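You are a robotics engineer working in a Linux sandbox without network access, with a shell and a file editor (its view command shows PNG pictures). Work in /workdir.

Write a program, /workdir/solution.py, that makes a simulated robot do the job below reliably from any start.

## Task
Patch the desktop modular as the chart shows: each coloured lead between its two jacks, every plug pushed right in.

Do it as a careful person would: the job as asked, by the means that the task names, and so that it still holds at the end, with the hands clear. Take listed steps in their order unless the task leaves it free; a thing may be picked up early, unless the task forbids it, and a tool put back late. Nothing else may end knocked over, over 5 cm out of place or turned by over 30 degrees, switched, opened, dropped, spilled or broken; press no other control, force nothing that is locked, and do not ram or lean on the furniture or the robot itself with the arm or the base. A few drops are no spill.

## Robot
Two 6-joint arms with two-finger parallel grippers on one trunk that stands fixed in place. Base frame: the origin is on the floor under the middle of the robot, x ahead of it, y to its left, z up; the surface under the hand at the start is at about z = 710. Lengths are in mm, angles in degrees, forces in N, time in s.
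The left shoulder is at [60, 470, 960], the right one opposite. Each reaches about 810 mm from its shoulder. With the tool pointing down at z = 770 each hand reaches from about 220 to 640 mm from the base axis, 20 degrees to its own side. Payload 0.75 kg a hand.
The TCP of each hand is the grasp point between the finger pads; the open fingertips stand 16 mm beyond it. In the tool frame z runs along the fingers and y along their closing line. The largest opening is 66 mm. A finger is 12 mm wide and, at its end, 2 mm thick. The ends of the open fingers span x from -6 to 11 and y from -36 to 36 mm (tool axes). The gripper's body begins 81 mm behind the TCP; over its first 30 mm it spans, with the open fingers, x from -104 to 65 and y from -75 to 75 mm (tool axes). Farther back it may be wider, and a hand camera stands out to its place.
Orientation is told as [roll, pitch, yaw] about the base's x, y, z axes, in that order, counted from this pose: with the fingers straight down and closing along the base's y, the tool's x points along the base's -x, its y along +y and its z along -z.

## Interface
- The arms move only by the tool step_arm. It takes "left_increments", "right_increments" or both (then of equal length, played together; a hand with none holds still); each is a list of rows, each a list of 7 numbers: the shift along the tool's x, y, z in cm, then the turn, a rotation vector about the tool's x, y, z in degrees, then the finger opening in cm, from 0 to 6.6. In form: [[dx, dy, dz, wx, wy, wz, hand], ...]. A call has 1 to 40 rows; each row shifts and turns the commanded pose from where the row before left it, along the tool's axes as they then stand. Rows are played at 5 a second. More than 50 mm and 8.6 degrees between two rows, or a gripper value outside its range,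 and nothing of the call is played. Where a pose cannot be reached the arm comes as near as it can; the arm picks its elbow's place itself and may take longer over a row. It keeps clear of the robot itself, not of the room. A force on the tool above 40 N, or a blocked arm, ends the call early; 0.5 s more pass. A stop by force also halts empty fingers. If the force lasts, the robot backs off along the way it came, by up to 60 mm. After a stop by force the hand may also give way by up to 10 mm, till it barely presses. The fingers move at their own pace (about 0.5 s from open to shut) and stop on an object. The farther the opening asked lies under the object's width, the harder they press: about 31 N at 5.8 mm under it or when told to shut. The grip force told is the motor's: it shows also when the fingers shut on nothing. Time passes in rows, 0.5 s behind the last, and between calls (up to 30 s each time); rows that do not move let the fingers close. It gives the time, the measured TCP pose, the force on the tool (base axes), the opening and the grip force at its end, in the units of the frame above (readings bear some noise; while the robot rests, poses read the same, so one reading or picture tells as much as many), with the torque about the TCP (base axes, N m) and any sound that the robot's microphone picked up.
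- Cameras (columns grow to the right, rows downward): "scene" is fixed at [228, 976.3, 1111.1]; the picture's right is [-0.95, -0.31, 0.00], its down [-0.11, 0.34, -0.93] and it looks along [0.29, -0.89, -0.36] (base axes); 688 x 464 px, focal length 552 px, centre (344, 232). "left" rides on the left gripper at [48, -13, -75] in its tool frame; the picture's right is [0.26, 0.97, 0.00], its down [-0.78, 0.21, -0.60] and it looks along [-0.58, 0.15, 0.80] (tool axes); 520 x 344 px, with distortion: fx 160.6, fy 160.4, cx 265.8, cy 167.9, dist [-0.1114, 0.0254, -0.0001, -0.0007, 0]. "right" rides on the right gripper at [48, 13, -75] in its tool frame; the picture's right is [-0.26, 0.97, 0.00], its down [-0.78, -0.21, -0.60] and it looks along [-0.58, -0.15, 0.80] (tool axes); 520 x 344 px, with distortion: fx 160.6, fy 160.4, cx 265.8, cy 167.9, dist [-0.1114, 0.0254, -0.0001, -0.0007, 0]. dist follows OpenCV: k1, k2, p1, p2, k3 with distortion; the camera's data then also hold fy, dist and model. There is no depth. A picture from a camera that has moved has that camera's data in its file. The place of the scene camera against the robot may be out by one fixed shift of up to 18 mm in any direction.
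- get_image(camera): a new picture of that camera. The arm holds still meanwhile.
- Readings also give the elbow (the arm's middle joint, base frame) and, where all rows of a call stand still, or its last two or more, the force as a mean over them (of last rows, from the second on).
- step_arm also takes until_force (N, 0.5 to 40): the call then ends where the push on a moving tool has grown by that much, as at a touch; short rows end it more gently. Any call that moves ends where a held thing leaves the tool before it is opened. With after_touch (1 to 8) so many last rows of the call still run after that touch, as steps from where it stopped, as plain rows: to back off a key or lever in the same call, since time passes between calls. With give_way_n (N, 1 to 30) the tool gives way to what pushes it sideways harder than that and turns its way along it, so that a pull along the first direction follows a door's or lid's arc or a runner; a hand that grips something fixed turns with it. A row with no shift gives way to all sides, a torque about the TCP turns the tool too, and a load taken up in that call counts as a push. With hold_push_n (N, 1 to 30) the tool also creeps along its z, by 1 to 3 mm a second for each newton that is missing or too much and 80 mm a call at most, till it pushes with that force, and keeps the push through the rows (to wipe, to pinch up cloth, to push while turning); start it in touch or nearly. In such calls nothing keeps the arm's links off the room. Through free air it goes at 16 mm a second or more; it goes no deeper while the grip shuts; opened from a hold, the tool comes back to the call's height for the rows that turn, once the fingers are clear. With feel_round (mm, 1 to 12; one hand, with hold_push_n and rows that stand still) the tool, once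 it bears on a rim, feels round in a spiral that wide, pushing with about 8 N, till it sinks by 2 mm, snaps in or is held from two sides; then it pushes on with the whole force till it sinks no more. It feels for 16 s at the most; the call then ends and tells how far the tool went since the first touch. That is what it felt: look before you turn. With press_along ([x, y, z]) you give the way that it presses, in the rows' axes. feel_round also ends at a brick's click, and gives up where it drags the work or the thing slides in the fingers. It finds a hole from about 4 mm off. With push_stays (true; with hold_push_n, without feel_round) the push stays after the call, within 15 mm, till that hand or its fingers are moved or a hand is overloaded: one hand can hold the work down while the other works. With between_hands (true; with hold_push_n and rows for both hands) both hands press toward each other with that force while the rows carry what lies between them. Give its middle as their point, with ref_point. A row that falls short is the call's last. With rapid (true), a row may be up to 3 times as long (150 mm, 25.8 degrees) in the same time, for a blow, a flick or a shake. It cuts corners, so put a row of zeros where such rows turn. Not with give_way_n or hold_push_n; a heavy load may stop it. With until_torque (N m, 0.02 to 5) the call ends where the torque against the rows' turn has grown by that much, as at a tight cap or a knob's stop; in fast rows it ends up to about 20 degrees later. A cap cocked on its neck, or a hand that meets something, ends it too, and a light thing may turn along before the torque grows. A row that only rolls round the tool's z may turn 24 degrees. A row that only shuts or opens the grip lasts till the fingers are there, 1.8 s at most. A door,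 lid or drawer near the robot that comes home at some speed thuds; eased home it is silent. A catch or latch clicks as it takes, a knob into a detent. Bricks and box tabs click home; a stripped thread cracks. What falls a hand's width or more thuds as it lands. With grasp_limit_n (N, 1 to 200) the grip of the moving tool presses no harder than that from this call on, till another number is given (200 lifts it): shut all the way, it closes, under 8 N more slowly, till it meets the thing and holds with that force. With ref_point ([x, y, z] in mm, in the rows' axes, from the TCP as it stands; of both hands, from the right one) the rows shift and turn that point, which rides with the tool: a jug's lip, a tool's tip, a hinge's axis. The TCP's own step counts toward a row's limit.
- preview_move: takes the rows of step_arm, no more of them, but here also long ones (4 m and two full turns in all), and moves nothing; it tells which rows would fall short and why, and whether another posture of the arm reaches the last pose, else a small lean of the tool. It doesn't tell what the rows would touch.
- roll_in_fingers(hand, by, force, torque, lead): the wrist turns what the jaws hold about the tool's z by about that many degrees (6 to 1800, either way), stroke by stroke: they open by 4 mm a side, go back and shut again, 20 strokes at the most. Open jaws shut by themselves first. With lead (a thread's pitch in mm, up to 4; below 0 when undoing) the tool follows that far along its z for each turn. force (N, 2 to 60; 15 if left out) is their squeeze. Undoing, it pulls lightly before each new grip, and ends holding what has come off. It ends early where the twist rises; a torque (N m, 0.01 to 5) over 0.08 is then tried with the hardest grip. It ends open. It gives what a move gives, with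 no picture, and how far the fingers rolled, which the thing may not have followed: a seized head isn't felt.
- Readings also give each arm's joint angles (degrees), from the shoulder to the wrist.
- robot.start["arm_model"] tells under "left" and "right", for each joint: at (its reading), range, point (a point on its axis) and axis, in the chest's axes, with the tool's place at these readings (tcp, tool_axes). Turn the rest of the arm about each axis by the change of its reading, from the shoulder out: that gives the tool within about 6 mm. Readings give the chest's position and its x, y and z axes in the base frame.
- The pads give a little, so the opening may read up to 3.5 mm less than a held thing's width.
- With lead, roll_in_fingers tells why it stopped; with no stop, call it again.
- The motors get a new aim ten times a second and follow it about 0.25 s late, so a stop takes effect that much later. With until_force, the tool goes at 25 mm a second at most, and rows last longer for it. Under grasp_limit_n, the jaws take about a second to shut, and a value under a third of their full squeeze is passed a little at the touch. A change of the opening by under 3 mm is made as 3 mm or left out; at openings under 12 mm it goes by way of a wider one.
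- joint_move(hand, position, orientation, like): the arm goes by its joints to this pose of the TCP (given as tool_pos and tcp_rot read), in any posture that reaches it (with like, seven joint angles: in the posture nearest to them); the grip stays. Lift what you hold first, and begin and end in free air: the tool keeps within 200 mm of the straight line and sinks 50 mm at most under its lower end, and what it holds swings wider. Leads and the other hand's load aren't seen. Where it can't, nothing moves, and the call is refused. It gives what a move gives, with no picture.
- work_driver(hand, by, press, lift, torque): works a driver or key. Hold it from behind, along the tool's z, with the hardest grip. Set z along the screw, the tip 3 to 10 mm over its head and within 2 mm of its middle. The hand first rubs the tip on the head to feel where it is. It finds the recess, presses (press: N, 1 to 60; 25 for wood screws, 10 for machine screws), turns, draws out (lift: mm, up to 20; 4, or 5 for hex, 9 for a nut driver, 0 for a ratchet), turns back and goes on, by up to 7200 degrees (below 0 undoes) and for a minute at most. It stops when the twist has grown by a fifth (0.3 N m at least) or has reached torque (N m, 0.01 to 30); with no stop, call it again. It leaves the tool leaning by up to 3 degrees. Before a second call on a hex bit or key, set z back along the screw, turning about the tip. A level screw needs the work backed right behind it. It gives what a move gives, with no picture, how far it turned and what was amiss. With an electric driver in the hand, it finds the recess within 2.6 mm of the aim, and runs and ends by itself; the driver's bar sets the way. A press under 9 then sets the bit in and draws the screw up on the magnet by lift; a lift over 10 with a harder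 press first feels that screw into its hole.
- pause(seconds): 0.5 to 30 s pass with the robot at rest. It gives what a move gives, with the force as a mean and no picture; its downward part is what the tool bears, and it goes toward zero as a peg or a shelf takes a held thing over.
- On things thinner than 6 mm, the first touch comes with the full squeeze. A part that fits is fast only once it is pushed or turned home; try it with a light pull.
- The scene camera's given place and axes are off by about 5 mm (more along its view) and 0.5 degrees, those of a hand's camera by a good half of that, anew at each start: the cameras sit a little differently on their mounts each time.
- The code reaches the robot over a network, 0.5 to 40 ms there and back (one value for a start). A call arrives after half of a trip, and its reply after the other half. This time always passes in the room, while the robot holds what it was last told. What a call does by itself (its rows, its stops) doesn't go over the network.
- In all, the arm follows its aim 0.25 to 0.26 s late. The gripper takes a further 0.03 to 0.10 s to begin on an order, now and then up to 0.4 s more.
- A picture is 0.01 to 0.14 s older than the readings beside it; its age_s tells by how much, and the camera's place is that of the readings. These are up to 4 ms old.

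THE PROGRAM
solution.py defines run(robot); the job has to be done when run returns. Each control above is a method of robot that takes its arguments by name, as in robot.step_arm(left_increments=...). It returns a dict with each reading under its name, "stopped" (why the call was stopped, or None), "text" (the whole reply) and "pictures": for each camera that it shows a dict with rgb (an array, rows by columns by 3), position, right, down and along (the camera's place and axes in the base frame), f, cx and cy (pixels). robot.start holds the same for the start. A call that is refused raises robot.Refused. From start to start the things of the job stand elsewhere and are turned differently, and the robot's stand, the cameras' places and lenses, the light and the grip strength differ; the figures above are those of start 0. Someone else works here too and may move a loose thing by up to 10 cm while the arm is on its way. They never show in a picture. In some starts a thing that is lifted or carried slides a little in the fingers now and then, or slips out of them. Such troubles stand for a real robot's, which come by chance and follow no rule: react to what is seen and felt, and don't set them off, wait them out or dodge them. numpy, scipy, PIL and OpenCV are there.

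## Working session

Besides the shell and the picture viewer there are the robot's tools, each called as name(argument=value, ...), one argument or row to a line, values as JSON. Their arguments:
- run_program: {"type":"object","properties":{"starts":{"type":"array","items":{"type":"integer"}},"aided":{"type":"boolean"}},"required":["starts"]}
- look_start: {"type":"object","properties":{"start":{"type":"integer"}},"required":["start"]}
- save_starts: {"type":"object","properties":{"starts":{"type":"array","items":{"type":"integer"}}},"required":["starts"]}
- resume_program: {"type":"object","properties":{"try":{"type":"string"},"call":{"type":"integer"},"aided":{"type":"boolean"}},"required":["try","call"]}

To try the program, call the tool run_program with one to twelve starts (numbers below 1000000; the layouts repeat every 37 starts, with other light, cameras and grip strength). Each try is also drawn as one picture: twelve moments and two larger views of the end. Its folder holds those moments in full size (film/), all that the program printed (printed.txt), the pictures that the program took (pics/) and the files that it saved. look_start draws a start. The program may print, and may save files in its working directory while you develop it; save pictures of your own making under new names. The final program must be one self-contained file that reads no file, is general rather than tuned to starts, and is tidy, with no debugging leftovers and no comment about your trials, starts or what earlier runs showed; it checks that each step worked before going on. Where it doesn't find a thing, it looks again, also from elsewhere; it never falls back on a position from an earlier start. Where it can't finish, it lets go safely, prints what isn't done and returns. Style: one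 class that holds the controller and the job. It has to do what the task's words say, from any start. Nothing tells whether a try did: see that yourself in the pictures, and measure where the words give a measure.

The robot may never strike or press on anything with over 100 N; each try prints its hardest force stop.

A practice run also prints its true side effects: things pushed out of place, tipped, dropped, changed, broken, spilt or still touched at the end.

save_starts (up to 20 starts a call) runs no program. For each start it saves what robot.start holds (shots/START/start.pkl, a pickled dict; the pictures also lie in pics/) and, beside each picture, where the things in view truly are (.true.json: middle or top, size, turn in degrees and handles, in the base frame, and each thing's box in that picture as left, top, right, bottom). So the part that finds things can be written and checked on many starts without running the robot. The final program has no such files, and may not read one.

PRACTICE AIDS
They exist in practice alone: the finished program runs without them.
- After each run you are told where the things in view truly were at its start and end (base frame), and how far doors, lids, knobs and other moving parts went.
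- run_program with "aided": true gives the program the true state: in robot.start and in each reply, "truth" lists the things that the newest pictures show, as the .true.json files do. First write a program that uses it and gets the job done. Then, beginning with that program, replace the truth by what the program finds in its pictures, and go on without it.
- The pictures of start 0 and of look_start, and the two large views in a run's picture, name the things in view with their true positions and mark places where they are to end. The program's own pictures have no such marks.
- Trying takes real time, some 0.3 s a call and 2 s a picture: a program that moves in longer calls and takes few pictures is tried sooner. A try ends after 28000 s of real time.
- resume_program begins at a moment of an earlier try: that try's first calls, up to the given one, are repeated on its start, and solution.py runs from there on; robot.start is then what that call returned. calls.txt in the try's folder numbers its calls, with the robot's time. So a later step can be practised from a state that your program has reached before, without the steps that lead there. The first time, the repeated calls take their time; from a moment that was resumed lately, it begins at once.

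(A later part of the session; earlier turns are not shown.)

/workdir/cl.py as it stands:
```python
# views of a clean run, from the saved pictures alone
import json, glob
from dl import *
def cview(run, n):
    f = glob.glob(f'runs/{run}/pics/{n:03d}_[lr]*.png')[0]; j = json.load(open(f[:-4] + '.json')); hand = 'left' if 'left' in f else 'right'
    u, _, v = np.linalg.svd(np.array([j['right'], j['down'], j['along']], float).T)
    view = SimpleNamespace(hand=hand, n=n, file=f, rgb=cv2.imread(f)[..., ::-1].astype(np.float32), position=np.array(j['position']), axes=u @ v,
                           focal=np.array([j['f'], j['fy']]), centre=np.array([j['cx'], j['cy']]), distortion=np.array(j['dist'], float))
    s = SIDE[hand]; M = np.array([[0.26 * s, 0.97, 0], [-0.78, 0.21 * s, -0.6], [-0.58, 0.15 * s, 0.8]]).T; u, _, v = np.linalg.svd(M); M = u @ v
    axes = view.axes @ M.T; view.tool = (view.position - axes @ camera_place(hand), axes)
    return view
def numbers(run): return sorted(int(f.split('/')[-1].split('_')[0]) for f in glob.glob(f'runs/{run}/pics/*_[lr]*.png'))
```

run_program(
  starts=[324,325,326,327,328,329,330,331,332,333,334,335],
)

```text
start 324: the program ran to its end; ended at 2315 s after 1608 calls; force stops 2, the hardest at 40 N; side effects: none; picture: runs/041_start324/film.png
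truly, at the start (base frame, mm): blue patch lead middle [514.0, 468.0, 713.0]; blue patch plug middle [659.0, 498.0, 717.0], turned -86.0 degrees; blue patch plug middle [662.0, 458.0, 717.0], turned -86.0 degrees; orange patch lead middle [533.0, 361.0, 713.0]; orange patch plug middle [672.0, 410.0, 717.0], turned -76.0 degrees; orange patch plug middle [681.0, 371.0, 717.0], turned -81.0 degrees; yellow patch lead middle [437.0, 291.0, 713.0]; yellow patch plug middle [585.0, 302.0, 717.0], turned -89.0 degrees; yellow patch plug middle [583.0, 287.0, 717.0], turned -86.0 degrees; purple patch lead middle [453.0, -179.0, 713.0]; purple patch plug middle [603.0, -185.0, 717.0], turned -108.0 degrees; purple patch plug middle [591.0, -223.0, 717.0], turned -108.0 degrees; green patch lead middle [359.0, -275.0, 715.0]; green patch plug middle [507.0, -265.0, 717.0], turned -94.0 degrees; green patch plug middle [503.0, -323.0, 717.0], turned -106.0 degrees; red patch lead middle [480.0, -312.0, 713.0]
truly, at the end (base frame, mm): blue patch lead middle [441.0, 97.0, 787.0]; blue patch plug middle [409.0, 19.0, 754.0], turned 145.0 degrees; blue patch plug middle [369.0, 82.0, 754.0], turned 100.0 degrees; orange patch lead middle [449.0, -2.0, 801.0]; orange patch plug middle [447.0, -107.0, 754.0], turned -177.0 degrees; orange patch plug middle [367.0, 20.0, 754.0], turned -107.0 degrees; yellow patch lead middle [440.0, 179.0, 770.0]; yellow patch plug middle [415.0, 205.0, 754.0], turned 104.0 degrees; yellow patch plug middle [455.0, 141.0, 754.0], turned -65.0 degrees; purple patch lead middle [388.0, -23.0, 816.0]; purple patch plug middle [365.0, -42.0, 754.0], turned 107.0 degrees; purple patch plug middle [405.0, -105.0, 754.0], turned 128.0 degrees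; green patch lead middle [400.0, 115.0, 799.0]; green patch plug middle [449.0, -44.0, 754.0], turned -94.0 degrees; green patch plug middle [373.0, 206.0, 754.0], turned 71.0 degrees; red patch lead middle [409.0, 79.0, 766.0]
truly, parts that move: amplifier gain knob turns from 0 (shut) to 270 (open) degrees: 135 at the start, 135 to 135 on the way, 135 at the end; envelope decay knob turns from 0 (shut) to 270 (open) degrees: 135 at the start, 135 to 135 on the way, 135 at the end; filter colour knob turns from 0 (shut) to 270 (open) degrees: 135 at the start, 135 to 135 on the way, 135 at the end; oscillator tune knob turns from 0 (shut) to 270 (open) degrees: 135 at the start, 135 to 135 on the way, 135 at the end; sequencer tempo knob turns from 0 (shut) to 270 (open) degrees: 135 at the start, 135 to 135 on the way, 135 at the end; wobbler rate knob turns from 0 (shut) to 270 (open) degrees: 135 at the start, 135 to 135 on the way, 135 at the end
All leads are patched.

start 325: the program ran to its end; ended at 1556 s after 1130 calls; force stops 0; side effects: none; picture: runs/041_start325/film.png
truly, at the start (base frame, mm): blue patch lead middle [420.0, 277.0, 716.0]; blue patch plug middle [536.0, 368.0, 717.0], turned -60.0 degrees; blue patch plug middle [558.0, 334.0, 717.0], turned -58.0 degrees; orange patch lead middle [403.0, 265.0, 714.0]; orange patch plug middle [550.0, 279.0, 717.0], turned -97.0 degrees; orange patch plug middle [548.0, 234.0, 717.0], turned -88.0 degrees; yellow patch lead middle [399.0, 173.0, 713.0]; yellow patch plug middle [547.0, 173.0, 717.0], turned -98.0 degrees; yellow patch plug middle [542.0, 133.0, 717.0], turned -98.0 degrees; purple patch lead middle [463.0, -342.0, 713.0]; purple patch plug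 middle [612.0, -334.0, 717.0], turned -95.0 degrees; purple patch plug middle [608.0, -374.0, 717.0], turned -95.0 degrees; green patch lead middle [373.0, -447.0, 715.0]; green patch plug middle [525.0, -418.0, 717.0], turned -85.0 degrees; green patch plug middle [511.0, -456.0, 717.0], turned -77.0 degrees; red patch lead middle [450.0, -518.0, 714.0]
truly, at the end (base frame, mm): blue patch lead middle [405.0, -172.0, 772.0]; blue patch plug middle [417.0, -75.0, 754.0], turned 1.0 degrees; blue patch plug middle [463.0, -134.0, 754.0], turned 16.0 degrees; orange patch lead middle [508.0, -239.0, 797.0]; orange patch plug middle [422.0, -137.0, 754.0], turned 113.0 degrees; orange patch plug middle [514.0, -255.0, 754.0], turned 120.0 degrees; yellow patch lead middle [536.0, 31.0, 785.0]; yellow patch plug middle [450.0, 51.0, 754.0], turned 110.0 degrees; yellow patch plug middle [496.0, -7.0, 754.0], turned -13.0 degrees; purple patch lead middle [455.0, -234.0, 781.0]; purple patch plug middle [426.0, -199.0, 754.0], turned -121.0 degrees; purple patch plug middle [473.0, -258.0, 754.0], turned 27.0 degrees; green patch lead middle [548.0, -252.0, 736.0]; green patch plug middle [523.0, -56.0, 751.0], turned 9.0 degrees; green patch plug middle [730.0, -304.0, 717.0], turned -94.0 degrees; red patch lead middle [508.0, -49.0, 800.0]
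truly, parts that move: amplifier gain knob turns from 0 (shut) to 270 (open) degrees: 135 at the start, 135 to 135 on the way, 135 at the end; wobbler rate knob turns from 0 (shut) to 270 (open) degrees: 135 at the start, 135 to 135.5 on the way, 135.5 at the end; envelope decay knob turns from 0 (shut) to 270 (open) degrees: 135 at the start, 135 to 135 on the way, 135 at the end; oscillator tune knob turns from 0 (shut) to 270 (open) degrees: 134.9 at the start, 134.9 to 134.9 on the way, 134.9 at the end; sequencer tempo knob turns from 0 (shut) to 270 (open) degrees: 135 at the start, 135 to 135 on the way, 135 at the end; filter colour knob turns from 0 (shut) to 270 (open) degrees: 135 at the start, 135 to 135 on the way, 135 at the end
Not patched: green

start 326: the program ran to its end; ended at 2560 s after 1806 calls; force stops 0; side effects: none; picture: runs/041_start326/film.png
truly, at the start (base frame, mm): blue patch lead middle [406.0, 476.0, 713.0]; blue patch plug middle [550.0, 509.0, 717.0], turned -85.0 degrees; blue patch plug middle [554.0, 469.0, 717.0], turned -85.0 degrees; orange patch lead middle [427.0, 350.0, 713.0]; orange patch plug middle [565.0, 406.0, 717.0], turned -72.0 degrees; orange patch plug middle [572.0, 373.0, 717.0], turned -74.0 degrees; yellow patch lead middle [377.0, 268.0, 724.0]; yellow patch plug middle [527.0, 289.0, 717.0], turned 107.0 degrees; yellow patch plug middle [514.0, 264.0, 717.0], turned 78.0 degrees; purple patch lead middle [485.0, -208.0, 714.0]; purple patch plug middle [622.0, -154.0, 717.0], turned -74.0 degrees; purple patch plug middle [633.0, -192.0, 717.0], turned -81.0 degrees; green patch lead middle [443.0, -230.0, 715.0]; green patch plug middle [591.0, -251.0, 717.0], turned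 -108.0 degrees; green patch plug middle [573.0, -301.0, 717.0], turned -107.0 degrees; red patch lead middle [315.0, -315.0, 713.0]
truly, at the end (base frame, mm): blue patch lead middle [360.0, 117.0, 803.0]; blue patch plug middle [388.0, 12.0, 754.0], turned 172.0 degrees; blue patch plug middle [343.0, 72.0, 754.0], turned -44.0 degrees; orange patch lead middle [426.0, -7.0, 814.0]; orange patch plug middle [437.0, -110.0, 754.0], turned 5.0 degrees; orange patch plug middle [346.0, 10.0, 754.0], turned -78.0 degrees; yellow patch lead middle [415.0, 105.0, 778.0]; yellow patch plug middle [379.0, 198.0, 754.0], turned -89.0 degrees; yellow patch plug middle [424.0, 138.0, 754.0], turned 104.0 degrees; purple patch lead middle [345.0, -39.0, 778.0]; purple patch plug middle [350.0, -52.0, 754.0], turned -166.0 degrees; purple patch plug middle [395.0, -112.0, 754.0], turned 44.0 degrees; green patch lead middle [411.0, 83.0, 816.0]; green patch plug middle [434.0, -48.0, 754.0], turned -128.0 degrees; green patch plug middle [337.0, 195.0, 754.0], turned 22.0 degrees; red patch lead middle [439.0, 120.0, 789.0]
All leads are patched.

start 327: the program ran to its end; ended at 1856 s after 1359 calls; force stops 0; side effects: none; picture: runs/041_start327/film.png
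truly, at the start (base frame, mm): blue patch lead middle [507.0, 396.0, 718.0]; blue patch plug middle [644.0, 446.0, 717.0], turned -76.0 degrees; blue patch plug middle [654.0, 408.0, 717.0], turned -76.0 degrees; orange patch lead middle [406.0, 388.0, 713.0]; orange patch plug middle [552.0, 366.0, 717.0], turned -106.0 degrees; orange patch plug middle [541.0, 328.0, 717.0], turned -106.0 degrees; yellow patch lead middle [442.0, 264.0, 713.0]; yellow patch plug middle [589.0, 286.0, 717.0], turned -89.0 degrees; yellow patch plug middle [589.0, 246.0, 717.0], turned -89.0 degrees; purple patch lead middle [426.0, -262.0, 713.0]; purple patch plug middle [570.0, -227.0, 717.0], turned -84.0 degrees; purple patch plug middle [574.0, -267.0, 717.0], turned -84.0 degrees; green patch lead middle [538.0, -383.0, 713.0]; green patch plug middle [661.0, -328.0, 717.0], turned -54.0 degrees; green patch plug middle [684.0, -361.0, 717.0], turned -54.0 degrees; red patch lead middle [419.0, -453.0, 713.0]
truly, at the end (base frame, mm): blue patch lead middle [519.0, -29.0, 801.0]; blue patch plug middle [437.0, 39.0, 754.0], turned 157.0 degrees; blue patch plug middle [476.0, -25.0, 754.0], turned 64.0 degrees; orange patch lead middle [453.0, -59.0, 788.0]; orange patch plug middle [512.0, -151.0, 754.0], turned 141.0 degrees; orange patch plug middle [434.0, -23.0, 754.0], turned -36.0 degrees; yellow patch lead middle [510.0, 138.0, 772.0]; yellow patch plug middle [484.0, 161.0, 754.0], turned 112.0 degrees; yellow patch plug middle [524.0, 97.0, 754.0], turned -61.0 degrees; purple patch lead middle [465.0, -73.0, 803.0]; purple patch plug middle [431.0, -85.0, 754.0], turned -175.0 degrees; purple patch plug middle [470.0, -149.0, 754.0], turned 83.0 degrees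; green patch lead middle [456.0, 31.0, 791.0]; green patch plug middle [442.0, 163.0, 754.0], turned -125.0 degrees; green patch plug middle [515.0, -89.0, 754.0], turned 103.0 degrees; red patch lead middle [433.0, 23.0, 779.0]
All leads are patched.

start 328: the program ran to its end; ended at 2386 s after 1679 calls; force stops 1, the hardest at 40 N; side effects: none; picture: runs/041_start328/film.png
truly, at the start (base frame, mm): blue patch lead middle [441.0, 333.0, 713.0]; blue patch plug middle [570.0, 396.0, 717.0], turned -63.0 degrees; blue patch plug middle [588.0, 361.0, 717.0], turned -63.0 degrees; orange patch lead middle [317.0, 274.0, 713.0]; orange patch plug middle [464.0, 295.0, 717.0], turned -90.0 degrees; orange patch plug middle [464.0, 255.0, 717.0], turned -90.0 degrees; yellow patch lead middle [383.0, 205.0, 713.0]; yellow patch plug middle [530.0, 225.0, 717.0], turned -90.0 degrees; yellow patch plug middle [530.0, 185.0, 717.0], turned -90.0 degrees; purple patch lead middle [409.0, -324.0, 713.0]; purple patch plug middle [551.0, -283.0, 717.0], turned -82.0 degrees; purple patch plug middle [557.0, -323.0, 717.0], turned -82.0 degrees; green patch lead middle [381.0, -396.0, 713.0]; green patch plug middle [527.0, -370.0, 717.0], turned -88.0 degrees; green patch plug middle [529.0, -410.0, 717.0], turned -88.0 degrees; red patch lead middle [297.0, -545.0, 713.0]
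truly, at the end (base frame, mm): blue patch lead middle [432.0, -41.0, 789.0]; blue patch plug middle [350.0, -32.0, 754.0], turned 118.0 degrees; blue patch plug middle [394.0, -92.0, 754.0], turned 20.0 degrees; orange patch lead middle [370.0, -145.0, 775.0]; orange patch plug middle [353.0, -93.0, 754.0], turned -73.0 degrees; orange patch plug middle [442.0, -214.0, 754.0], turned -117.0 degrees; yellow patch lead middle [374.0, 82.0, 769.0]; yellow patch plug middle [387.0, 94.0, 754.0], turned 67.0 degrees; yellow patch plug middle [432.0, 34.0, 754.0], turned -21.0 degrees; purple patch lead middle [411.0, -137.0, 788.0]; purple patch plug middle [355.0, -155.0, 754.0], turned -117.0 degrees; purple patch plug middle [400.0, -216.0, 754.0], turned 28.0 degrees; green patch lead middle [366.0, -26.0, 799.0]; green patch plug middle [345.0, 92.0, 754.0], turned -83.0 degrees; green patch plug middle [439.0, -152.0, 754.0], turned -91.0 degrees; red patch lead middle [346.0, -73.0, 772.0]
All leads are patched.

start 329: the program ran to its end; ended at 2340 s after 1650 calls; force stops 0; side effects: none; picture: runs/041_start329/film.png
truly, at the start (base frame, mm): blue patch lead middle [491.0, 260.0, 715.0]; blue patch plug middle [595.0, 366.0, 717.0], turned -55.0 degrees; blue patch plug middle [619.0, 336.0, 717.0], turned -52.0 degrees; orange patch lead middle [415.0, 206.0, 718.0]; orange patch plug middle [558.0, 247.0, 716.0], turned 105.0 degrees; orange patch plug middle [556.0, 190.0, 719.0], turned 78.0 degrees; yellow patch lead middle [433.0, 155.0, 713.0]; yellow patch plug middle [580.0, 175.0, 717.0], turned -90.0 degrees; yellow patch plug middle [580.0, 135.0, 717.0], turned -90.0 degrees; purple patch lead middle [443.0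, -342.0, 713.0]; purple patch plug middle [589.0, -315.0, 717.0], turned -87.0 degrees; purple patch plug middle [591.0, -355.0, 717.0], turned -87.0 degrees; green patch lead middle [538.0, -480.0, 713.0]; green patch plug middle [670.0, -423.0, 717.0], turned -65.0 degrees; green patch plug middle [687.0, -460.0, 717.0], turned -65.0 degrees; red patch lead middle [332.0, -501.0, 713.0]
truly, at the end (base frame, mm): blue patch lead middle [506.0, -63.0, 784.0]; blue patch plug middle [482.0, -120.0, 754.0], turned 97.0 degrees; blue patch plug middle [440.0, -58.0, 754.0], turned -101.0 degrees; orange patch lead middle [506.0, -165.0, 779.0]; orange patch plug middle [523.0, -244.0, 754.0], turned -100.0 degrees; orange patch plug middle [440.0, -120.0, 754.0], turned -114.0 degrees; yellow patch lead middle [495.0, 37.0, 772.0]; yellow patch plug middle [482.0, 66.0, 754.0], turned 51.0 degrees; yellow patch plug middle [524.0, 4.0, 754.0], turned -92.0 degrees; purple patch lead middle [525.0, -169.0, 829.0]; purple patch plug middle [439.0, -182.0, 754.0], turned -164.0 degrees; purple patch plug middle [481.0, -244.0, 754.0], turned 75.0 degrees; green patch lead middle [537.0, -32.0, 811.0]; green patch plug middle [440.0, 66.0, 754.0], turned -43.0 degrees; green patch plug middle [523.0, -182.0, 754.0], turned -152.0 degrees; red patch lead middle [525.0, 0.0, 797.0]
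All leads are patched.

start 330: the program ran to its end; ended at 2990 s after 2113 calls; force stops 1, the hardest at 40 N; side effects: none; picture: runs/041_start330/film.png
truly, at the start (base frame, mm): blue patch lead middle [483.0, 453.0, 713.0]; blue patch plug middle [631.0, 456.0, 717.0], turned -96.0 degrees; blue patch plug middle [627.0, 417.0, 717.0], turned -96.0 degrees; orange patch lead middle [412.0, 350.0, 713.0]; orange patch plug middle [559.0, 363.0, 717.0], turned -93.0 degrees; orange patch plug middle [557.0, 323.0, 717.0], turned -93.0 degrees; yellow patch lead middle [404.0, 260.0, 713.0]; yellow patch plug middle [549.0, 289.0, 717.0], turned -86.0 degrees; yellow patch plug middle [552.0, 249.0, 717.0], turned -86.0 degrees; purple patch lead middle [551.0, -174.0, 739.0]; purple patch plug middle [687.0, -218.0, 717.0], turned -119.0 degrees; purple patch plug middle [668.0, -252.0, 717.0], turned -119.0 degrees; green patch lead middle [391.0, -284.0, 713.0]; green patch plug middle [537.0, -311.0, 717.0], turned -108.0 degrees; green patch plug middle [524.0, -349.0, 717.0], turned -108.0 degrees; red patch lead middle [537.0, -410.0, 713.0]
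truly, at the end (base frame, mm): blue patch lead middle [477.0, -64.0, 799.0]; blue patch plug middle [457.0, -27.0, 754.0], turned 147.0 degrees; blue patch plug middle [420.0, 38.0, 754.0], turned 97.0 degrees; orange patch lead middle [494.0, -67.0, 789.0]; orange patch plug middle [416.0, -24.0, 754.0], turned 21.0 degrees; orange patch plug middle [490.0, -154.0, 754.0], turned -73.0 degrees; yellow patch lead middle [463.0, 139.0, 774.0]; yellow patch plug middle [509.0, 93.0, 754.0], turned 123.0 degrees; yellow patch plug middle [472.0, 158.0, 754.0], turned 17.0 degrees; purple patch lead middle [449.0, -101.0, 783.0]; purple patch plug middle [410.0, -86.0, 754.0], turned -72.0 degrees; purple patch plug middle [447.0, -151.0, 754.0], turned 116.0 degrees; green patch lead middle [439.0, 29.0, 790.0]; green patch plug middle [494.0, -93.0, 754.0], turned -139.0 degrees; green patch plug middle [430.0, 161.0, 754.0], turned 36.0 degrees; red patch lead middle [486.0, 70.0, 804.0]
All leads are patched.

start 331: the program ran to its end; ended at 1830 s after 1301 calls; force stops 1, the hardest at 40 N; side effects: none; picture: runs/041_start331/film.png
truly, at the start (base frame, mm): blue patch lead middle [494.0, 269.0, 714.0]; blue patch plug middle [642.0, 252.0, 717.0], turned -104.0 degrees; blue patch plug middle [632.0, 213.0, 717.0], turned -105.0 degrees; orange patch lead middle [387.0, 314.0, 713.0]; orange patch plug middle [535.0, 304.0, 717.0], turned -102.0 degrees; orange patch plug middle [527.0, 264.0, 717.0], turned -102.0 degrees; yellow patch lead middle [366.0, 207.0, 713.0]; yellow patch plug middle [513.0, 225.0, 717.0], turned -91.0 degrees; yellow patch plug middle [513.0, 185.0, 717.0], turned -91.0 degrees; purple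 patch lead middle [393.0, -320.0, 713.0]; purple patch plug middle [537.0, -279.0, 717.0], turned -82.0 degrees; purple patch plug middle [540.0, -319.0, 717.0], turned -82.0 degrees; green patch lead middle [293.0, -421.0, 714.0]; green patch plug middle [437.0, -392.0, 717.0], turned 105.0 degrees; green patch plug middle [437.0, -414.0, 720.0], turned 89.0 degrees; red patch lead middle [499.0, -427.0, 713.0]
truly, at the end (base frame, mm): blue patch lead middle [424.0, -8.0, 795.0]; blue patch plug middle [387.0, -72.0, 754.0], turned -108.0 degrees; blue patch plug middle [344.0, -11.0, 754.0], turned -19.0 degrees; orange patch lead middle [391.0, -109.0, 780.0]; orange patch plug middle [345.0, -73.0, 754.0], turned -89.0 degrees; orange patch plug middle [433.0, -195.0, 754.0], turned -107.0 degrees; yellow patch lead middle [425.0, 65.0, 772.0]; yellow patch plug middle [382.0, 114.0, 754.0], turned 81.0 degrees; yellow patch plug middle [426.0, 53.0, 754.0], turned -61.0 degrees; purple patch lead middle [338.0, -127.0, 786.0]; purple patch plug middle [347.0, -135.0, 754.0], turned 2.0 degrees; purple patch plug middle [390.0, -196.0, 754.0], turned 78.0 degrees; green patch lead middle [391.0, -1.0, 801.0]; green patch plug middle [340.0, 112.0, 754.0], turned -36.0 degrees; green patch plug middle [431.0, -133.0, 754.0], turned 77.0 degrees; red patch lead middle [388.0, 24.0, 779.0]
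All leads are patched.

start 332: the program ran to its end; ended at 2128 s after 1557 calls; force stops 1, the hardest at 40 N; side effects: none; picture: runs/041_start332/film.png
truly, at the start (base frame, mm): blue patch lead middle [480.0, 507.0, 713.0]; blue patch plug middle [619.0, 457.0, 717.0], turned -117.0 degrees; blue patch plug middle [601.0, 421.0, 717.0], turned -117.0 degrees; orange patch lead middle [539.0, 320.0, 713.0]; orange patch plug middle [687.0, 313.0, 717.0], turned -100.0 degrees; orange patch plug middle [680.0, 274.0, 717.0], turned -100.0 degrees; yellow patch lead middle [428.0, 284.0, 713.0]; yellow patch plug middle [577.0, 284.0, 717.0], turned -98.0 degrees; yellow patch plug middle [571.0, 244.0, 717.0], turned -98.0 degrees; purple patch lead middle [433.0, -255.0, 713.0]; purple patch plug middle [580.0, -235.0, 717.0], turned -90.0 degrees; purple patch plug middle [580.0, -275.0, 717.0], turned -90.0 degrees; green patch lead middle [534.0, -314.0, 713.0]; green patch plug middle [683.0, -314.0, 717.0], turned -98.0 degrees; green patch plug middle [677.0, -353.0, 717.0], turned -98.0 degrees; red patch lead middle [335.0, -362.0, 713.0]
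truly, at the end (base frame, mm): blue patch lead middle [403.0, -18.0, 765.0]; blue patch plug middle [428.0, 36.0, 754.0], turned 100.0 degrees; blue patch plug middle [464.0, -29.0, 754.0], turned -128.0 degrees; orange patch lead middle [481.0, -34.0, 799.0]; orange patch plug middle [495.0, -157.0, 754.0], turned -177.0 degrees; orange patch plug middle [422.0, -25.0, 754.0], turned -71.0 degrees; yellow patch lead middle [504.0, 133.0, 770.0]; yellow patch plug middle [482.0, 156.0, 754.0], turned 94.0 degrees; yellow patch plug middle [518.0, 90.0, 754.0], turned -47.0 degrees; purple patch lead middle [501.0, -78.0, 815.0]; purple patch plug middle [417.0, -87.0, 754.0], turned -171.0 degrees; purple patch plug middle [453.0, -153.0, 754.0], turned 92.0 degrees; green patch lead middle [517.0, 52.0, 813.0]; green patch plug middle [501.0, -95.0, 754.0], turned -168.0 degrees; green patch plug middle [440.0, 160.0, 754.0], turned 6.0 degrees; red patch lead middle [442.0, 13.0, 783.0]
All leads are patched.

start 333: the program ran to its end; ended at 2286 s after 1636 calls; force stops 6, the hardest at 40 N; side effects: none; picture: runs/041_start333/film.png
truly, at the start (base frame, mm): blue patch lead middle [465.0, 554.0, 713.0]; blue patch plug middle [608.0, 513.0, 717.0], turned -114.0 degrees; blue patch plug middle [591.0, 476.0, 717.0], turned -114.0 degrees; orange patch lead middle [545.0, 336.0, 713.0]; orange patch plug middle [674.0, 366.0, 717.0], turned -63.0 degrees; orange patch plug middle [692.0, 330.0, 717.0], turned -63.0 degrees; yellow patch lead middle [448.0, 278.0, 713.0]; yellow patch plug middle [580.0, 308.0, 717.0], turned -66.0 degrees; yellow patch plug middle [597.0, 272.0, 717.0], turned -65.0 degrees; purple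 patch lead middle [427.0, -234.0, 713.0]; purple patch plug middle [567.0, -187.0, 717.0], turned -79.0 degrees; purple patch plug middle [575.0, -226.0, 717.0], turned -79.0 degrees; green patch lead middle [550.0, -201.0, 715.0]; green patch plug middle [697.0, -187.0, 717.0], turned -101.0 degrees; green patch plug middle [690.0, -226.0, 717.0], turned -101.0 degrees; red patch lead middle [461.0, -348.0, 713.0]
truly, at the end (base frame, mm): blue patch lead middle [331.0, 28.0, 764.0]; blue patch plug middle [354.0, 92.0, 754.0], turned -114.0 degrees; blue patch plug middle [393.0, 28.0, 754.0], turned -36.0 degrees; orange patch lead middle [436.0, 5.0, 792.0]; orange patch plug middle [352.0, 30.0, 754.0], turned 151.0 degrees; orange patch plug middle [430.0, -98.0, 754.0], turned -174.0 degrees; yellow patch lead middle [476.0, 210.0, 771.0]; yellow patch plug middle [402.0, 214.0, 754.0], turned 144.0 degrees; yellow patch plug middle [441.0, 150.0, 754.0], turned -41.0 degrees; purple patch lead middle [422.0, -3.0, 831.0]; purple patch plug middle [388.0, -96.0, 754.0], turned 82.0 degrees; purple patch plug middle [349.0, -32.0, 754.0], turned 118.0 degrees; green patch lead middle [406.0, 113.0, 791.0]; green patch plug middle [433.0, -36.0, 754.0], turned -147.0 degrees; green patch plug middle [360.0, 216.0, 754.0], turned 50.0 degrees; red patch lead middle [373.0, 86.0, 789.0]
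truly, parts that move: amplifier gain knob turns from 0 (shut) to 270 (open) degrees: 135 at the start, 135 to 135 on the way, 135 at the end; envelope decay knob turns from 0 (shut) to 270 (open) degrees: 135 at the start, 135 to 135 on the way, 135 at the end; sequencer tempo knob turns from 0 (shut) to 270 (open) degrees: 135 at the start, 135 to 135 on the way, 135 at the end
All leads are patched.

start 334: the program ran to its end; ended at 2125 s after 1528 calls; force stops 0; side effects: none; picture: runs/041_start334/film.png
truly, at the start (base frame, mm): blue patch lead middle [417.0, 490.0, 713.0]; blue patch plug middle [565.0, 481.0, 717.0], turned -101.0 degrees; blue patch plug middle [558.0, 442.0, 717.0], turned -101.0 degrees; orange patch lead middle [509.0, 309.0, 714.0]; orange patch plug middle [656.0, 364.0, 717.0], turned -73.0 degrees; orange patch plug middle [646.0, 323.0, 717.0], turned -69.0 degrees; yellow patch lead middle [478.0, 252.0, 715.0]; yellow patch plug middle [618.0, 273.0, 717.0], turned -95.0 degrees; yellow patch plug middle [631.0, 235.0, 717.0], turned -91.0 degrees; purple patch lead middle [458.0, -234.0, 713.0]; purple patch plug middle [606.0, -234.0, 717.0], turned -98.0 degrees; purple patch plug middle [601.0, -274.0, 717.0], turned -98.0 degrees; green patch lead middle [468.0, -346.0, 713.0]; green patch plug middle [614.0, -319.0, 717.0], turned -88.0 degrees; green patch plug middle [615.0, -359.0, 717.0], turned -88.0 degrees; red patch lead middle [512.0, -498.0, 713.0]
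truly, at the end (base frame, mm): blue patch lead middle [431.0, 40.0, 789.0]; blue patch plug middle [459.0, -23.0, 754.0], turned 113.0 degrees; blue patch plug middle [417.0, 39.0, 754.0], turned -31.0 degrees; orange patch lead middle [519.0, -53.0, 792.0]; orange patch plug middle [501.0, -147.0, 754.0], turned 29.0 degrees; orange patch plug middle [417.0, -23.0, 754.0], turned -15.0 degrees; yellow patch lead middle [475.0, 129.0, 773.0]; yellow patch plug middle [459.0, 163.0, 754.0], turned 81.0 degrees; yellow patch plug middle [501.0, 101.0, 754.0], turned -13.0 degrees; purple patch lead middle [457.0, -140.0, 791.0]; purple patch plug middle [459.0, -147.0, 754.0], turned -84.0 degrees; purple patch plug middle [417.0, -85.0, 754.0], turned -41.0 degrees; green patch lead middle [486.0, 43.0, 813.0]; green patch plug middle [501.0, -85.0, 754.0], turned 33.0 degrees; green patch plug middle [417.0, 163.0, 754.0], turned 21.0 degrees; red patch lead middle [422.0, 23.0, 777.0]
All leads are patched.

start 335: the program ran to its end; ended at 1919 s after 1394 calls; force stops 0; side effects: none; picture: runs/041_start335/film.png
truly, at the start (base frame, mm): blue patch lead middle [411.0, 411.0, 713.0]; blue patch plug middle [557.0, 439.0, 717.0], turned -87.0 degrees; blue patch plug middle [559.0, 399.0, 717.0], turned -87.0 degrees; orange patch lead middle [503.0, 234.0, 715.0]; orange patch plug middle [615.0, 321.0, 717.0], turned -67.0 degrees; orange patch plug middle [651.0, 284.0, 717.0], turned -64.0 degrees; yellow patch lead middle [519.0, 208.0, 716.0]; yellow patch plug middle [666.0, 216.0, 716.0], turned -93.0 degrees; yellow patch plug middle [665.0, 186.0, 716.0], turned -95.0 degrees; purple patch lead middle [433.0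, -305.0, 713.0]; purple patch plug middle [580.0, -285.0, 717.0], turned -90.0 degrees; purple patch plug middle [580.0, -325.0, 717.0], turned -90.0 degrees; green patch lead middle [315.0, -422.0, 713.0]; green patch plug middle [454.0, -368.0, 717.0], turned -77.0 degrees; green patch plug middle [463.0, -407.0, 717.0], turned -76.0 degrees; red patch lead middle [498.0, -414.0, 713.0]
truly, at the end (base frame, mm): blue patch lead middle [449.0, -60.0, 784.0]; blue patch plug middle [366.0, -28.0, 754.0], turned 96.0 degrees; blue patch plug middle [412.0, -87.0, 754.0], turned -73.0 degrees; orange patch lead middle [419.0, -195.0, 786.0]; orange patch plug middle [370.0, -89.0, 754.0], turned 122.0 degrees; orange patch plug middle [462.0, -208.0, 754.0], turned 70.0 degrees; yellow patch lead middle [493.0, 54.0, 769.0]; yellow patch plug middle [400.0, 99.0, 754.0], turned 108.0 degrees; yellow patch plug middle [446.0, 39.0, 754.0], turned 167.0 degrees; purple patch lead middle [442.0, -127.0, 823.0]; purple patch plug middle [374.0, -152.0, 754.0], turned -82.0 degrees; purple patch plug middle [420.0, -211.0, 754.0], turned 79.0 degrees; green patch lead middle [392.0, -21.0, 802.0]; green patch plug middle [458.0, -146.0, 754.0], turned -82.0 degrees; green patch plug middle [358.0, 96.0, 754.0], turned 98.0 degrees; red patch lead middle [458.0, -6.0, 840.0]
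All leads are patched.
```

```bash
cd /workdir && cmp solution.py src_run041/solution_clean.txt && cat runs/041_start325/printed.txt && cat t_seq.py && sed -n 1086,1295p solution.py
```

```text
Not patched: green
# where the hand camera looked, picture by picture, in a clean run
from cl import *
run=sys.argv[1]; P=np.array([float(x) for x in sys.argv[2:5]]); out=[]
for n in numbers(run):
    v=cview(run,n); t,a=v.tool; l=(t-[P[0],P[1],744])@about_z(P[2])
    if abs(l[0])<110 and abs(l[1])<200 and l[2]<115:
        j=JACKS[int(np.argmin(length(JACK_PLACES[:,:2]-(l+ (a[:,2]@about_z(P[2]))*12)[:2])))]; s=f'{v.hand[0].upper()}{j[0]}{j[1]}'+('^' if l[2]>90 else '')
    elif t[2]<800 and n>70: s=f'{v.hand[0]}[{t[0]:.0f},{t[1]:.0f}]'
    else: s='.'
    out.append((n,s))
line=''
for k,(n,s) in enumerate(out):
    if k%25==0: line+=f'\n{n}: '
    line+=s+(' ' if s!='.' else '')
print(line)
    # ---- Plugs in pictures

    def support_z(self, points):
        """Height of the desk or the panel under points."""
        on_case = box_distance(self.to_panel(points)[..., :2], CASE_LOW[:2], CASE_HIGH[:2]) < 0
        return np.where(on_case, self.panel[2], self.desk_z())

    def add_cues(self, view, colour):
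        """Give a picture its maps of what is in sight, of a lead's colour, of greyness and of light."""
        tints = self.tints(view)
        wooden = (length(tints - WOOD) < 0.2) & (view.free > 0)
        wood = np.median(tints[wooden], axis=0) if wooden.sum() > 2000 else WOOD
        grey = np.clip(1.2 - 1.2 * length(tints) / length(wood), 0, 1)
        light = np.log(view.rgb.max(-1) + 15)
        view.colour, view.tints, view.wood = colour, tints.astype(np.float32), wood
        view.cues = np.dstack([view.free, colour_map(tints, colour, wood), grey, light]).astype(np.float32)

    def spot_plugs(self, view, colour):
        """Plugs of a colour that seem to lie on the desk or the panel, the clearest first."""
        self.add_cues(view, colour)
        paint = cv2.GaussianBlur(view.cues[..., 1] * view.free, (0, 0), 2)
        peaks = np.argwhere((paint > 0.28) & (paint >= ndimage.maximum_filter(paint, 3) - 0.02)
                            & (ndimage.uniform_filter(paint, 41) < 0.6))
        if not len(peaks):
            return []
        sights = rays(view, peaks[np.argsort(-paint[tuple(peaks.T)]), ::-1])
        sights = sights[sights[:, 2] < -0.35]
        hits = [view.position + sights * ((z + BARREL_RADIUS - view.position[2]) / sights[:, 2:])
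                for z in (self.panel[2], self.desk_z())]
        middles = np.where(self.support_z(hits[0])[:, None] > self.desk_z(), *hits)
        seeds = middles[np.sort(np.unique(np.round(middles / 4), axis=0, return_index=True)[1])]
        seeds = seeds[(length(seeds - view.position) < 520) & (self.chart_distance(seeds) > 0)
                      & (box_distance(seeds[:, :2], DESK_LOW, DESK_HIGH) < 0)][:600]
        if not len(seeds):
            return []
        yaws = np.arange(0, 360, 12.0)
        axes = np.tile(direction(yaws, 0), (len(seeds), 1))
        scores = loose_plug_score([view], np.repeat(seeds, len(yaws), 0) - BARREL_MIDDLE * axes, axes).reshape(len(seeds), -1)
        plugs, tried = [], []
        for index in np.argsort(-scores.max(1)):
            if scores[index].max() < 0.5 or len(tried) >= 8:
                break
            if all(length(seeds[index] - earlier) > 12 for earlier in tried):
                tried.append(seeds[index])
                plug = self.fit_lying([view], [*seeds[index], yaws[scores[index].argmax()], 0], (3, 3, 0, 6, 0))
                plugs += [plug] if plug.score > 0.85 and np.all(plug.parts[:3] > (0.25, 0.35, 0.12)) else []
        return distinct([plug for plug in plugs if has_colour(view, plug.centre, plug.axis)])

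    def fit_lying(self, views, start, spread):
        """Fit a loose plug by the middle of its barrel, its yaw and its pitch; lying flat is favoured."""
        def score(values):
            axes = direction(values[:, 3], values[:, 4])
            lift = values[:, 2] - self.support_z(values[:, :3]) - BARREL_RADIUS
            doubt = 0.012 * np.minimum(np.abs(lift), 6) + 0.006 * np.minimum(np.abs(values[:, 4]), 10)
            return loose_plug_score(views, values[:, :3] - BARREL_MIDDLE * axes, axes) - doubt

        values, best = climb(score, start, spread)
        axis = direction(values[3], values[4])
        centre = values[:3] - BARREL_MIDDLE * axis
        parts = np.mean([loose_plug_evidence(view, centre[None], axis[None]) for view in views], axis=0)[:, 0]
        return SimpleNamespace(middle=values[:3], centre=centre, axis=axis, values=values, score=best, parts=parts,
                               colour=views[0].colour)

    def fit_hold(self, view, hold):
        """Measure how a plug lies in the fingers: its tilt, slide, depth, side shift and skew."""
        red, _, blue = np.moveaxis(view.rgb * np.exp(-np.insert(self.white[view.hand], 1, 0)), -1, 0)
        warmth = (red - blue) / max(np.median(red - blue), 15)
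        view.contrasts = np.dstack([view.cues[..., 1], -warmth]).astype(np.float32)

        def poses(values):
            axes = direction(values[:, 4], values[:, 0])
            inward = direction(0.0, values[:, 0] + 90)
            pads = hold.pad + values[:, 2:3] * inward + values[:, 3:4] * [0, 1, 0]
            return pads + (values[:, 1:2] - GRIP_AT) * axes, axes

        def evidence(values):
            centres, axes = poses(values)
            return np.array(near_plug_evidence(view, centres @ view.tool[1].T + view.tool[0], axes @ view.tool[1].T))

        def score(values):
            paint, metal, edges = evidence(values)
            moved = np.log1p(((values[:, :2] - hold.values[:2]) / (2, 3)) ** 2).sum(1)
            return 0.5 * paint + 0.5 * metal + edges - 0.008 * moved - 0.006 * np.sum((values[:, 2:] / (1.5, 1.2, 0.8)) ** 2, axis=1)

        grid = np.array(list(itertools.product(hold.values[0] + np.arange(-42, 43, 3), np.arange(-18, 13, 1.5), (0,),
                                               (-1.5, 0, 1.5), (0,))))
        starts = [hold.values, grid[score(grid).argmax()]]
        values = max((climb(score, start, (2.5, 1.5, 1, 1, 1), 9) for start in starts), key=lambda found: found[1])[0]
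        (centre,), (axis,) = poses(values[None])
        paint, metal, edges = evidence(values[None])[:, 0]
        paint *= has_colour(view, view.tool[0] + view.tool[1] @ centre, view.tool[1] @ axis)
        return SimpleNamespace(pad=hold.pad, axis=axis, centre=centre, values=values, paint=paint, metal=metal, edges=edges)

    def standing_centre(self, jack):
        return self.jack_place(jack) + (PLUG_TIP - self.depth_in(jack)) * UP

    def misses_at(self, plug):
        """How often a plug could not be picked up where it seems to lie."""
        return sum(length(place - plug.centre) < 20 for place in self.failed_picks[plug.colour])

    def loose_plugs(self, view, colour, on_panel=False):
        """The loose plugs of a colour in a picture, without any that line up with one in a jack.

        Among the cables on the panel only clear ones count, and only if asked for.
        """
        stands = [self.standing_centre(jack) - BARREL_MIDDLE * UP for jack in self.jacks_with(colour)]
        return [plug for plug in self.spot_plugs(view, colour) if self.misses_at(plug) < 4
                and (self.support_z(plug.middle) < self.panel[2] or on_panel and plug.score > CLEAR_PLUG)
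                and all(length(np.cross(unit(plug.middle - view.position), stand - view.position)) > 14 for stand in stands)]

    @staticmethod
    def paint_by(view, plug, colour, across, rise):
        """How much of a colour a picture shows at some distances to the left of where a loose plug is gripped."""
        spots = block(np.arange(-8, 9, 2) + GRIP_AT, across, (rise,)) @ [plug.axis, unit(np.cross(UP, plug.axis)), UP]
        pixels = project(view, plug.centre + spots)
        return np.mean((colour_map(pick_up(view.tints, pixels), colour, view.wood) > 0.45) * pick_up(view.free, pixels))

    def shows_cable_at(self, view, plug):
        """Whether a picture shows another lead where the fingers would close on a loose plug."""
        return any(self.paint_by(view, plug, colour, range(-14, 15), -4) > 0.09 for colour, places in self.last_seen.items()
                   if colour != plug.colour and any(length(place - plug.centre) < 350 for place in places))

    def free_side(self, view, plug):
        """The direction from a loose plug to that side on which a picture shows less of the leads."""
        left, right = (sum(self.paint_by(view, plug, colour, side * np.arange(10, 20), 2) for colour in COLOURS) for side in (1, -1))
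        return np.sign(right - left) * unit(np.cross(UP, plug.axis))

    def jacks_with(self, colour):
        return [jack for jack in self.standing if self.standing[jack] == colour]

    def look_down(self, spot, height, aside=0.0, spin=0.0):
        """A picture of a spot on the desk, taken by the hand on its side, which keeps well within the desk's edges."""
        hand = "left" if spot[1] > 0 else "right"
        target = np.array([spot[0], spot[1], self.desk_z()])
        eye = np.clip(target + [-30, aside * SIDE[hand], height], [0, -560, 0], [700, 560, 2000])
        return self.look(hand, eye, target, spin * SIDE[hand], margin=35)

    def note_leads(self, view):
        """Remember where a picture shows the leads that have not been seen yet."""
        for colour in self.wiring:
            if colour not in self.last_seen:
                places = [plug.centre for plug in self.loose_plugs(view, colour) if plug.score > CLEAR_PLUG]
                self.last_seen.update({colour: places[:2]} if places else {})

    def survey(self):
        """Look over the desk on both sides of the modular until every lead has been seen."""
        for x, y in ((520, 330), (640, 430), (430, 430)):
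            for side in (-1, 1):
                view = len(self.last_seen) < len(self.wiring) and self.look_down((x, self.panel[1] + y * side), 280)
                if view:
                    self.note_leads(view)

    def search(self, colour, thorough):
        """Yield the loose plugs of a colour that each of ever more pictures shows, likely places first.

        Short of a thorough search, it looks only near where they were, and not among the cables on the panel.
        """
        hints = self.last_seen.get(colour, [])
        anchors = hints or [self.jack_place(jack) for jack in self.jacks_with(colour)]
        spots = [(x, self.panel[1] + y * side, spin) for side in (1, -1) for x, y, spin in
                 ((620, 290, 0), (600, 480, 0), (480, 300, 0), (460, 480, 0), (340, 320, -90), (720, 380, 0),
                  (560, 100, 0), (400, 100, 0), (310, 100, -90))[:9 if thorough else 5]]
        spots.sort(key=lambda spot: min((length(anchor[:2] - spot[:2]) for anchor in anchors), default=0))
        for x, y, spin in [(*hint[:2], 0) for hint in hints[:1]] + spots[:None if thorough else 2]:
            view = self.look_down((x, y), 260, spin=spin)
            plugs = view and self.loose_plugs(view, colour, thorough)
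            if plugs:
                yield view, plugs

    def find_plugs(self, colour, thorough):
        """The loose plugs of a lead. A faint likeness serves only when a thorough search shows nothing better."""
        finds = []
        for first, guesses in self.search(colour, thorough):
            plugs = self.look_again(first, guesses, thorough)
            finds += [plugs] if plugs and (thorough or plugs[0].score > 1.0) else []
            if plugs and plugs[0].score > CLEAR_PLUG:
                break
        plugs = max(finds, key=lambda plugs: plugs[0].score, default=[])
        if plugs:
            self.last_seen[colour] = [plug.centre for plug in plugs]
        return plugs

    def look_again(self, first, guesses, on_panel):
        """The loose plugs of a picture, as a second one from aside bears them out."""
        colour, spot = first.colour, guesses[0].centre
        wanted = 2 - len(self.jacks_with(colour))
        for aside in (90, -90) if abs(spot[1]) < 450 else (-90, -150):
            second = self.look_down(spot, 200, aside)
            if second:
                plugs = [self.fit_pair(second, first, guess) for guess in self.loose_plugs(second, colour, on_panel)[:wanted]]
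                plugs += [self.fit_pair(first, second, guess) for guess in guesses[:wanted + 1]]
                plugs = distinct([plug for plug in plugs if plug and has_colour(second, plug.centre, plug.axis)])
                if plugs:
                    return plugs[:wanted]
        return []

    def fit_pair(self, first, second, guess):
        """Fit a loose plug to two pictures, flat on its support or higher up along the first line of sight."""
        up_sight = (first.position - guess.middle) / (first.position - guess.middle)[2]
        lowest = self.desk_z() + BARREL_RADIUS - guess.middle[2]
        starts = np.array([[*(guess.middle + rise * up_sight), guess.values[3], pitch]
                           for rise in np.arange(lowest, 50, 3) for pitch in (-36, -24, -12, 0, 12, 24, 36)])
        axes = direction(starts[:, 3], starts[:, 4])
        best = starts[loose_plug_score([first, second], starts[:, :3] - BARREL_MIDDLE * axes, axes).argmax()]
        flat = self.fit_lying([second], guess.values, (4, 4, 0, 3, 0))
        if flat.score > 1.0 and length(flat.middle - guess.middle) < 5 and abs(wrap(flat.values[3] - guess.values[3])) < 5:
            return flat
        plug = self.fit_lying([first, second], best, (3, 3, 3, 5, 7))
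        return plug if plug.score > 0.8 and plug.parts[0] > 0.25 and plug.parts[3] > 0.8 else None
```

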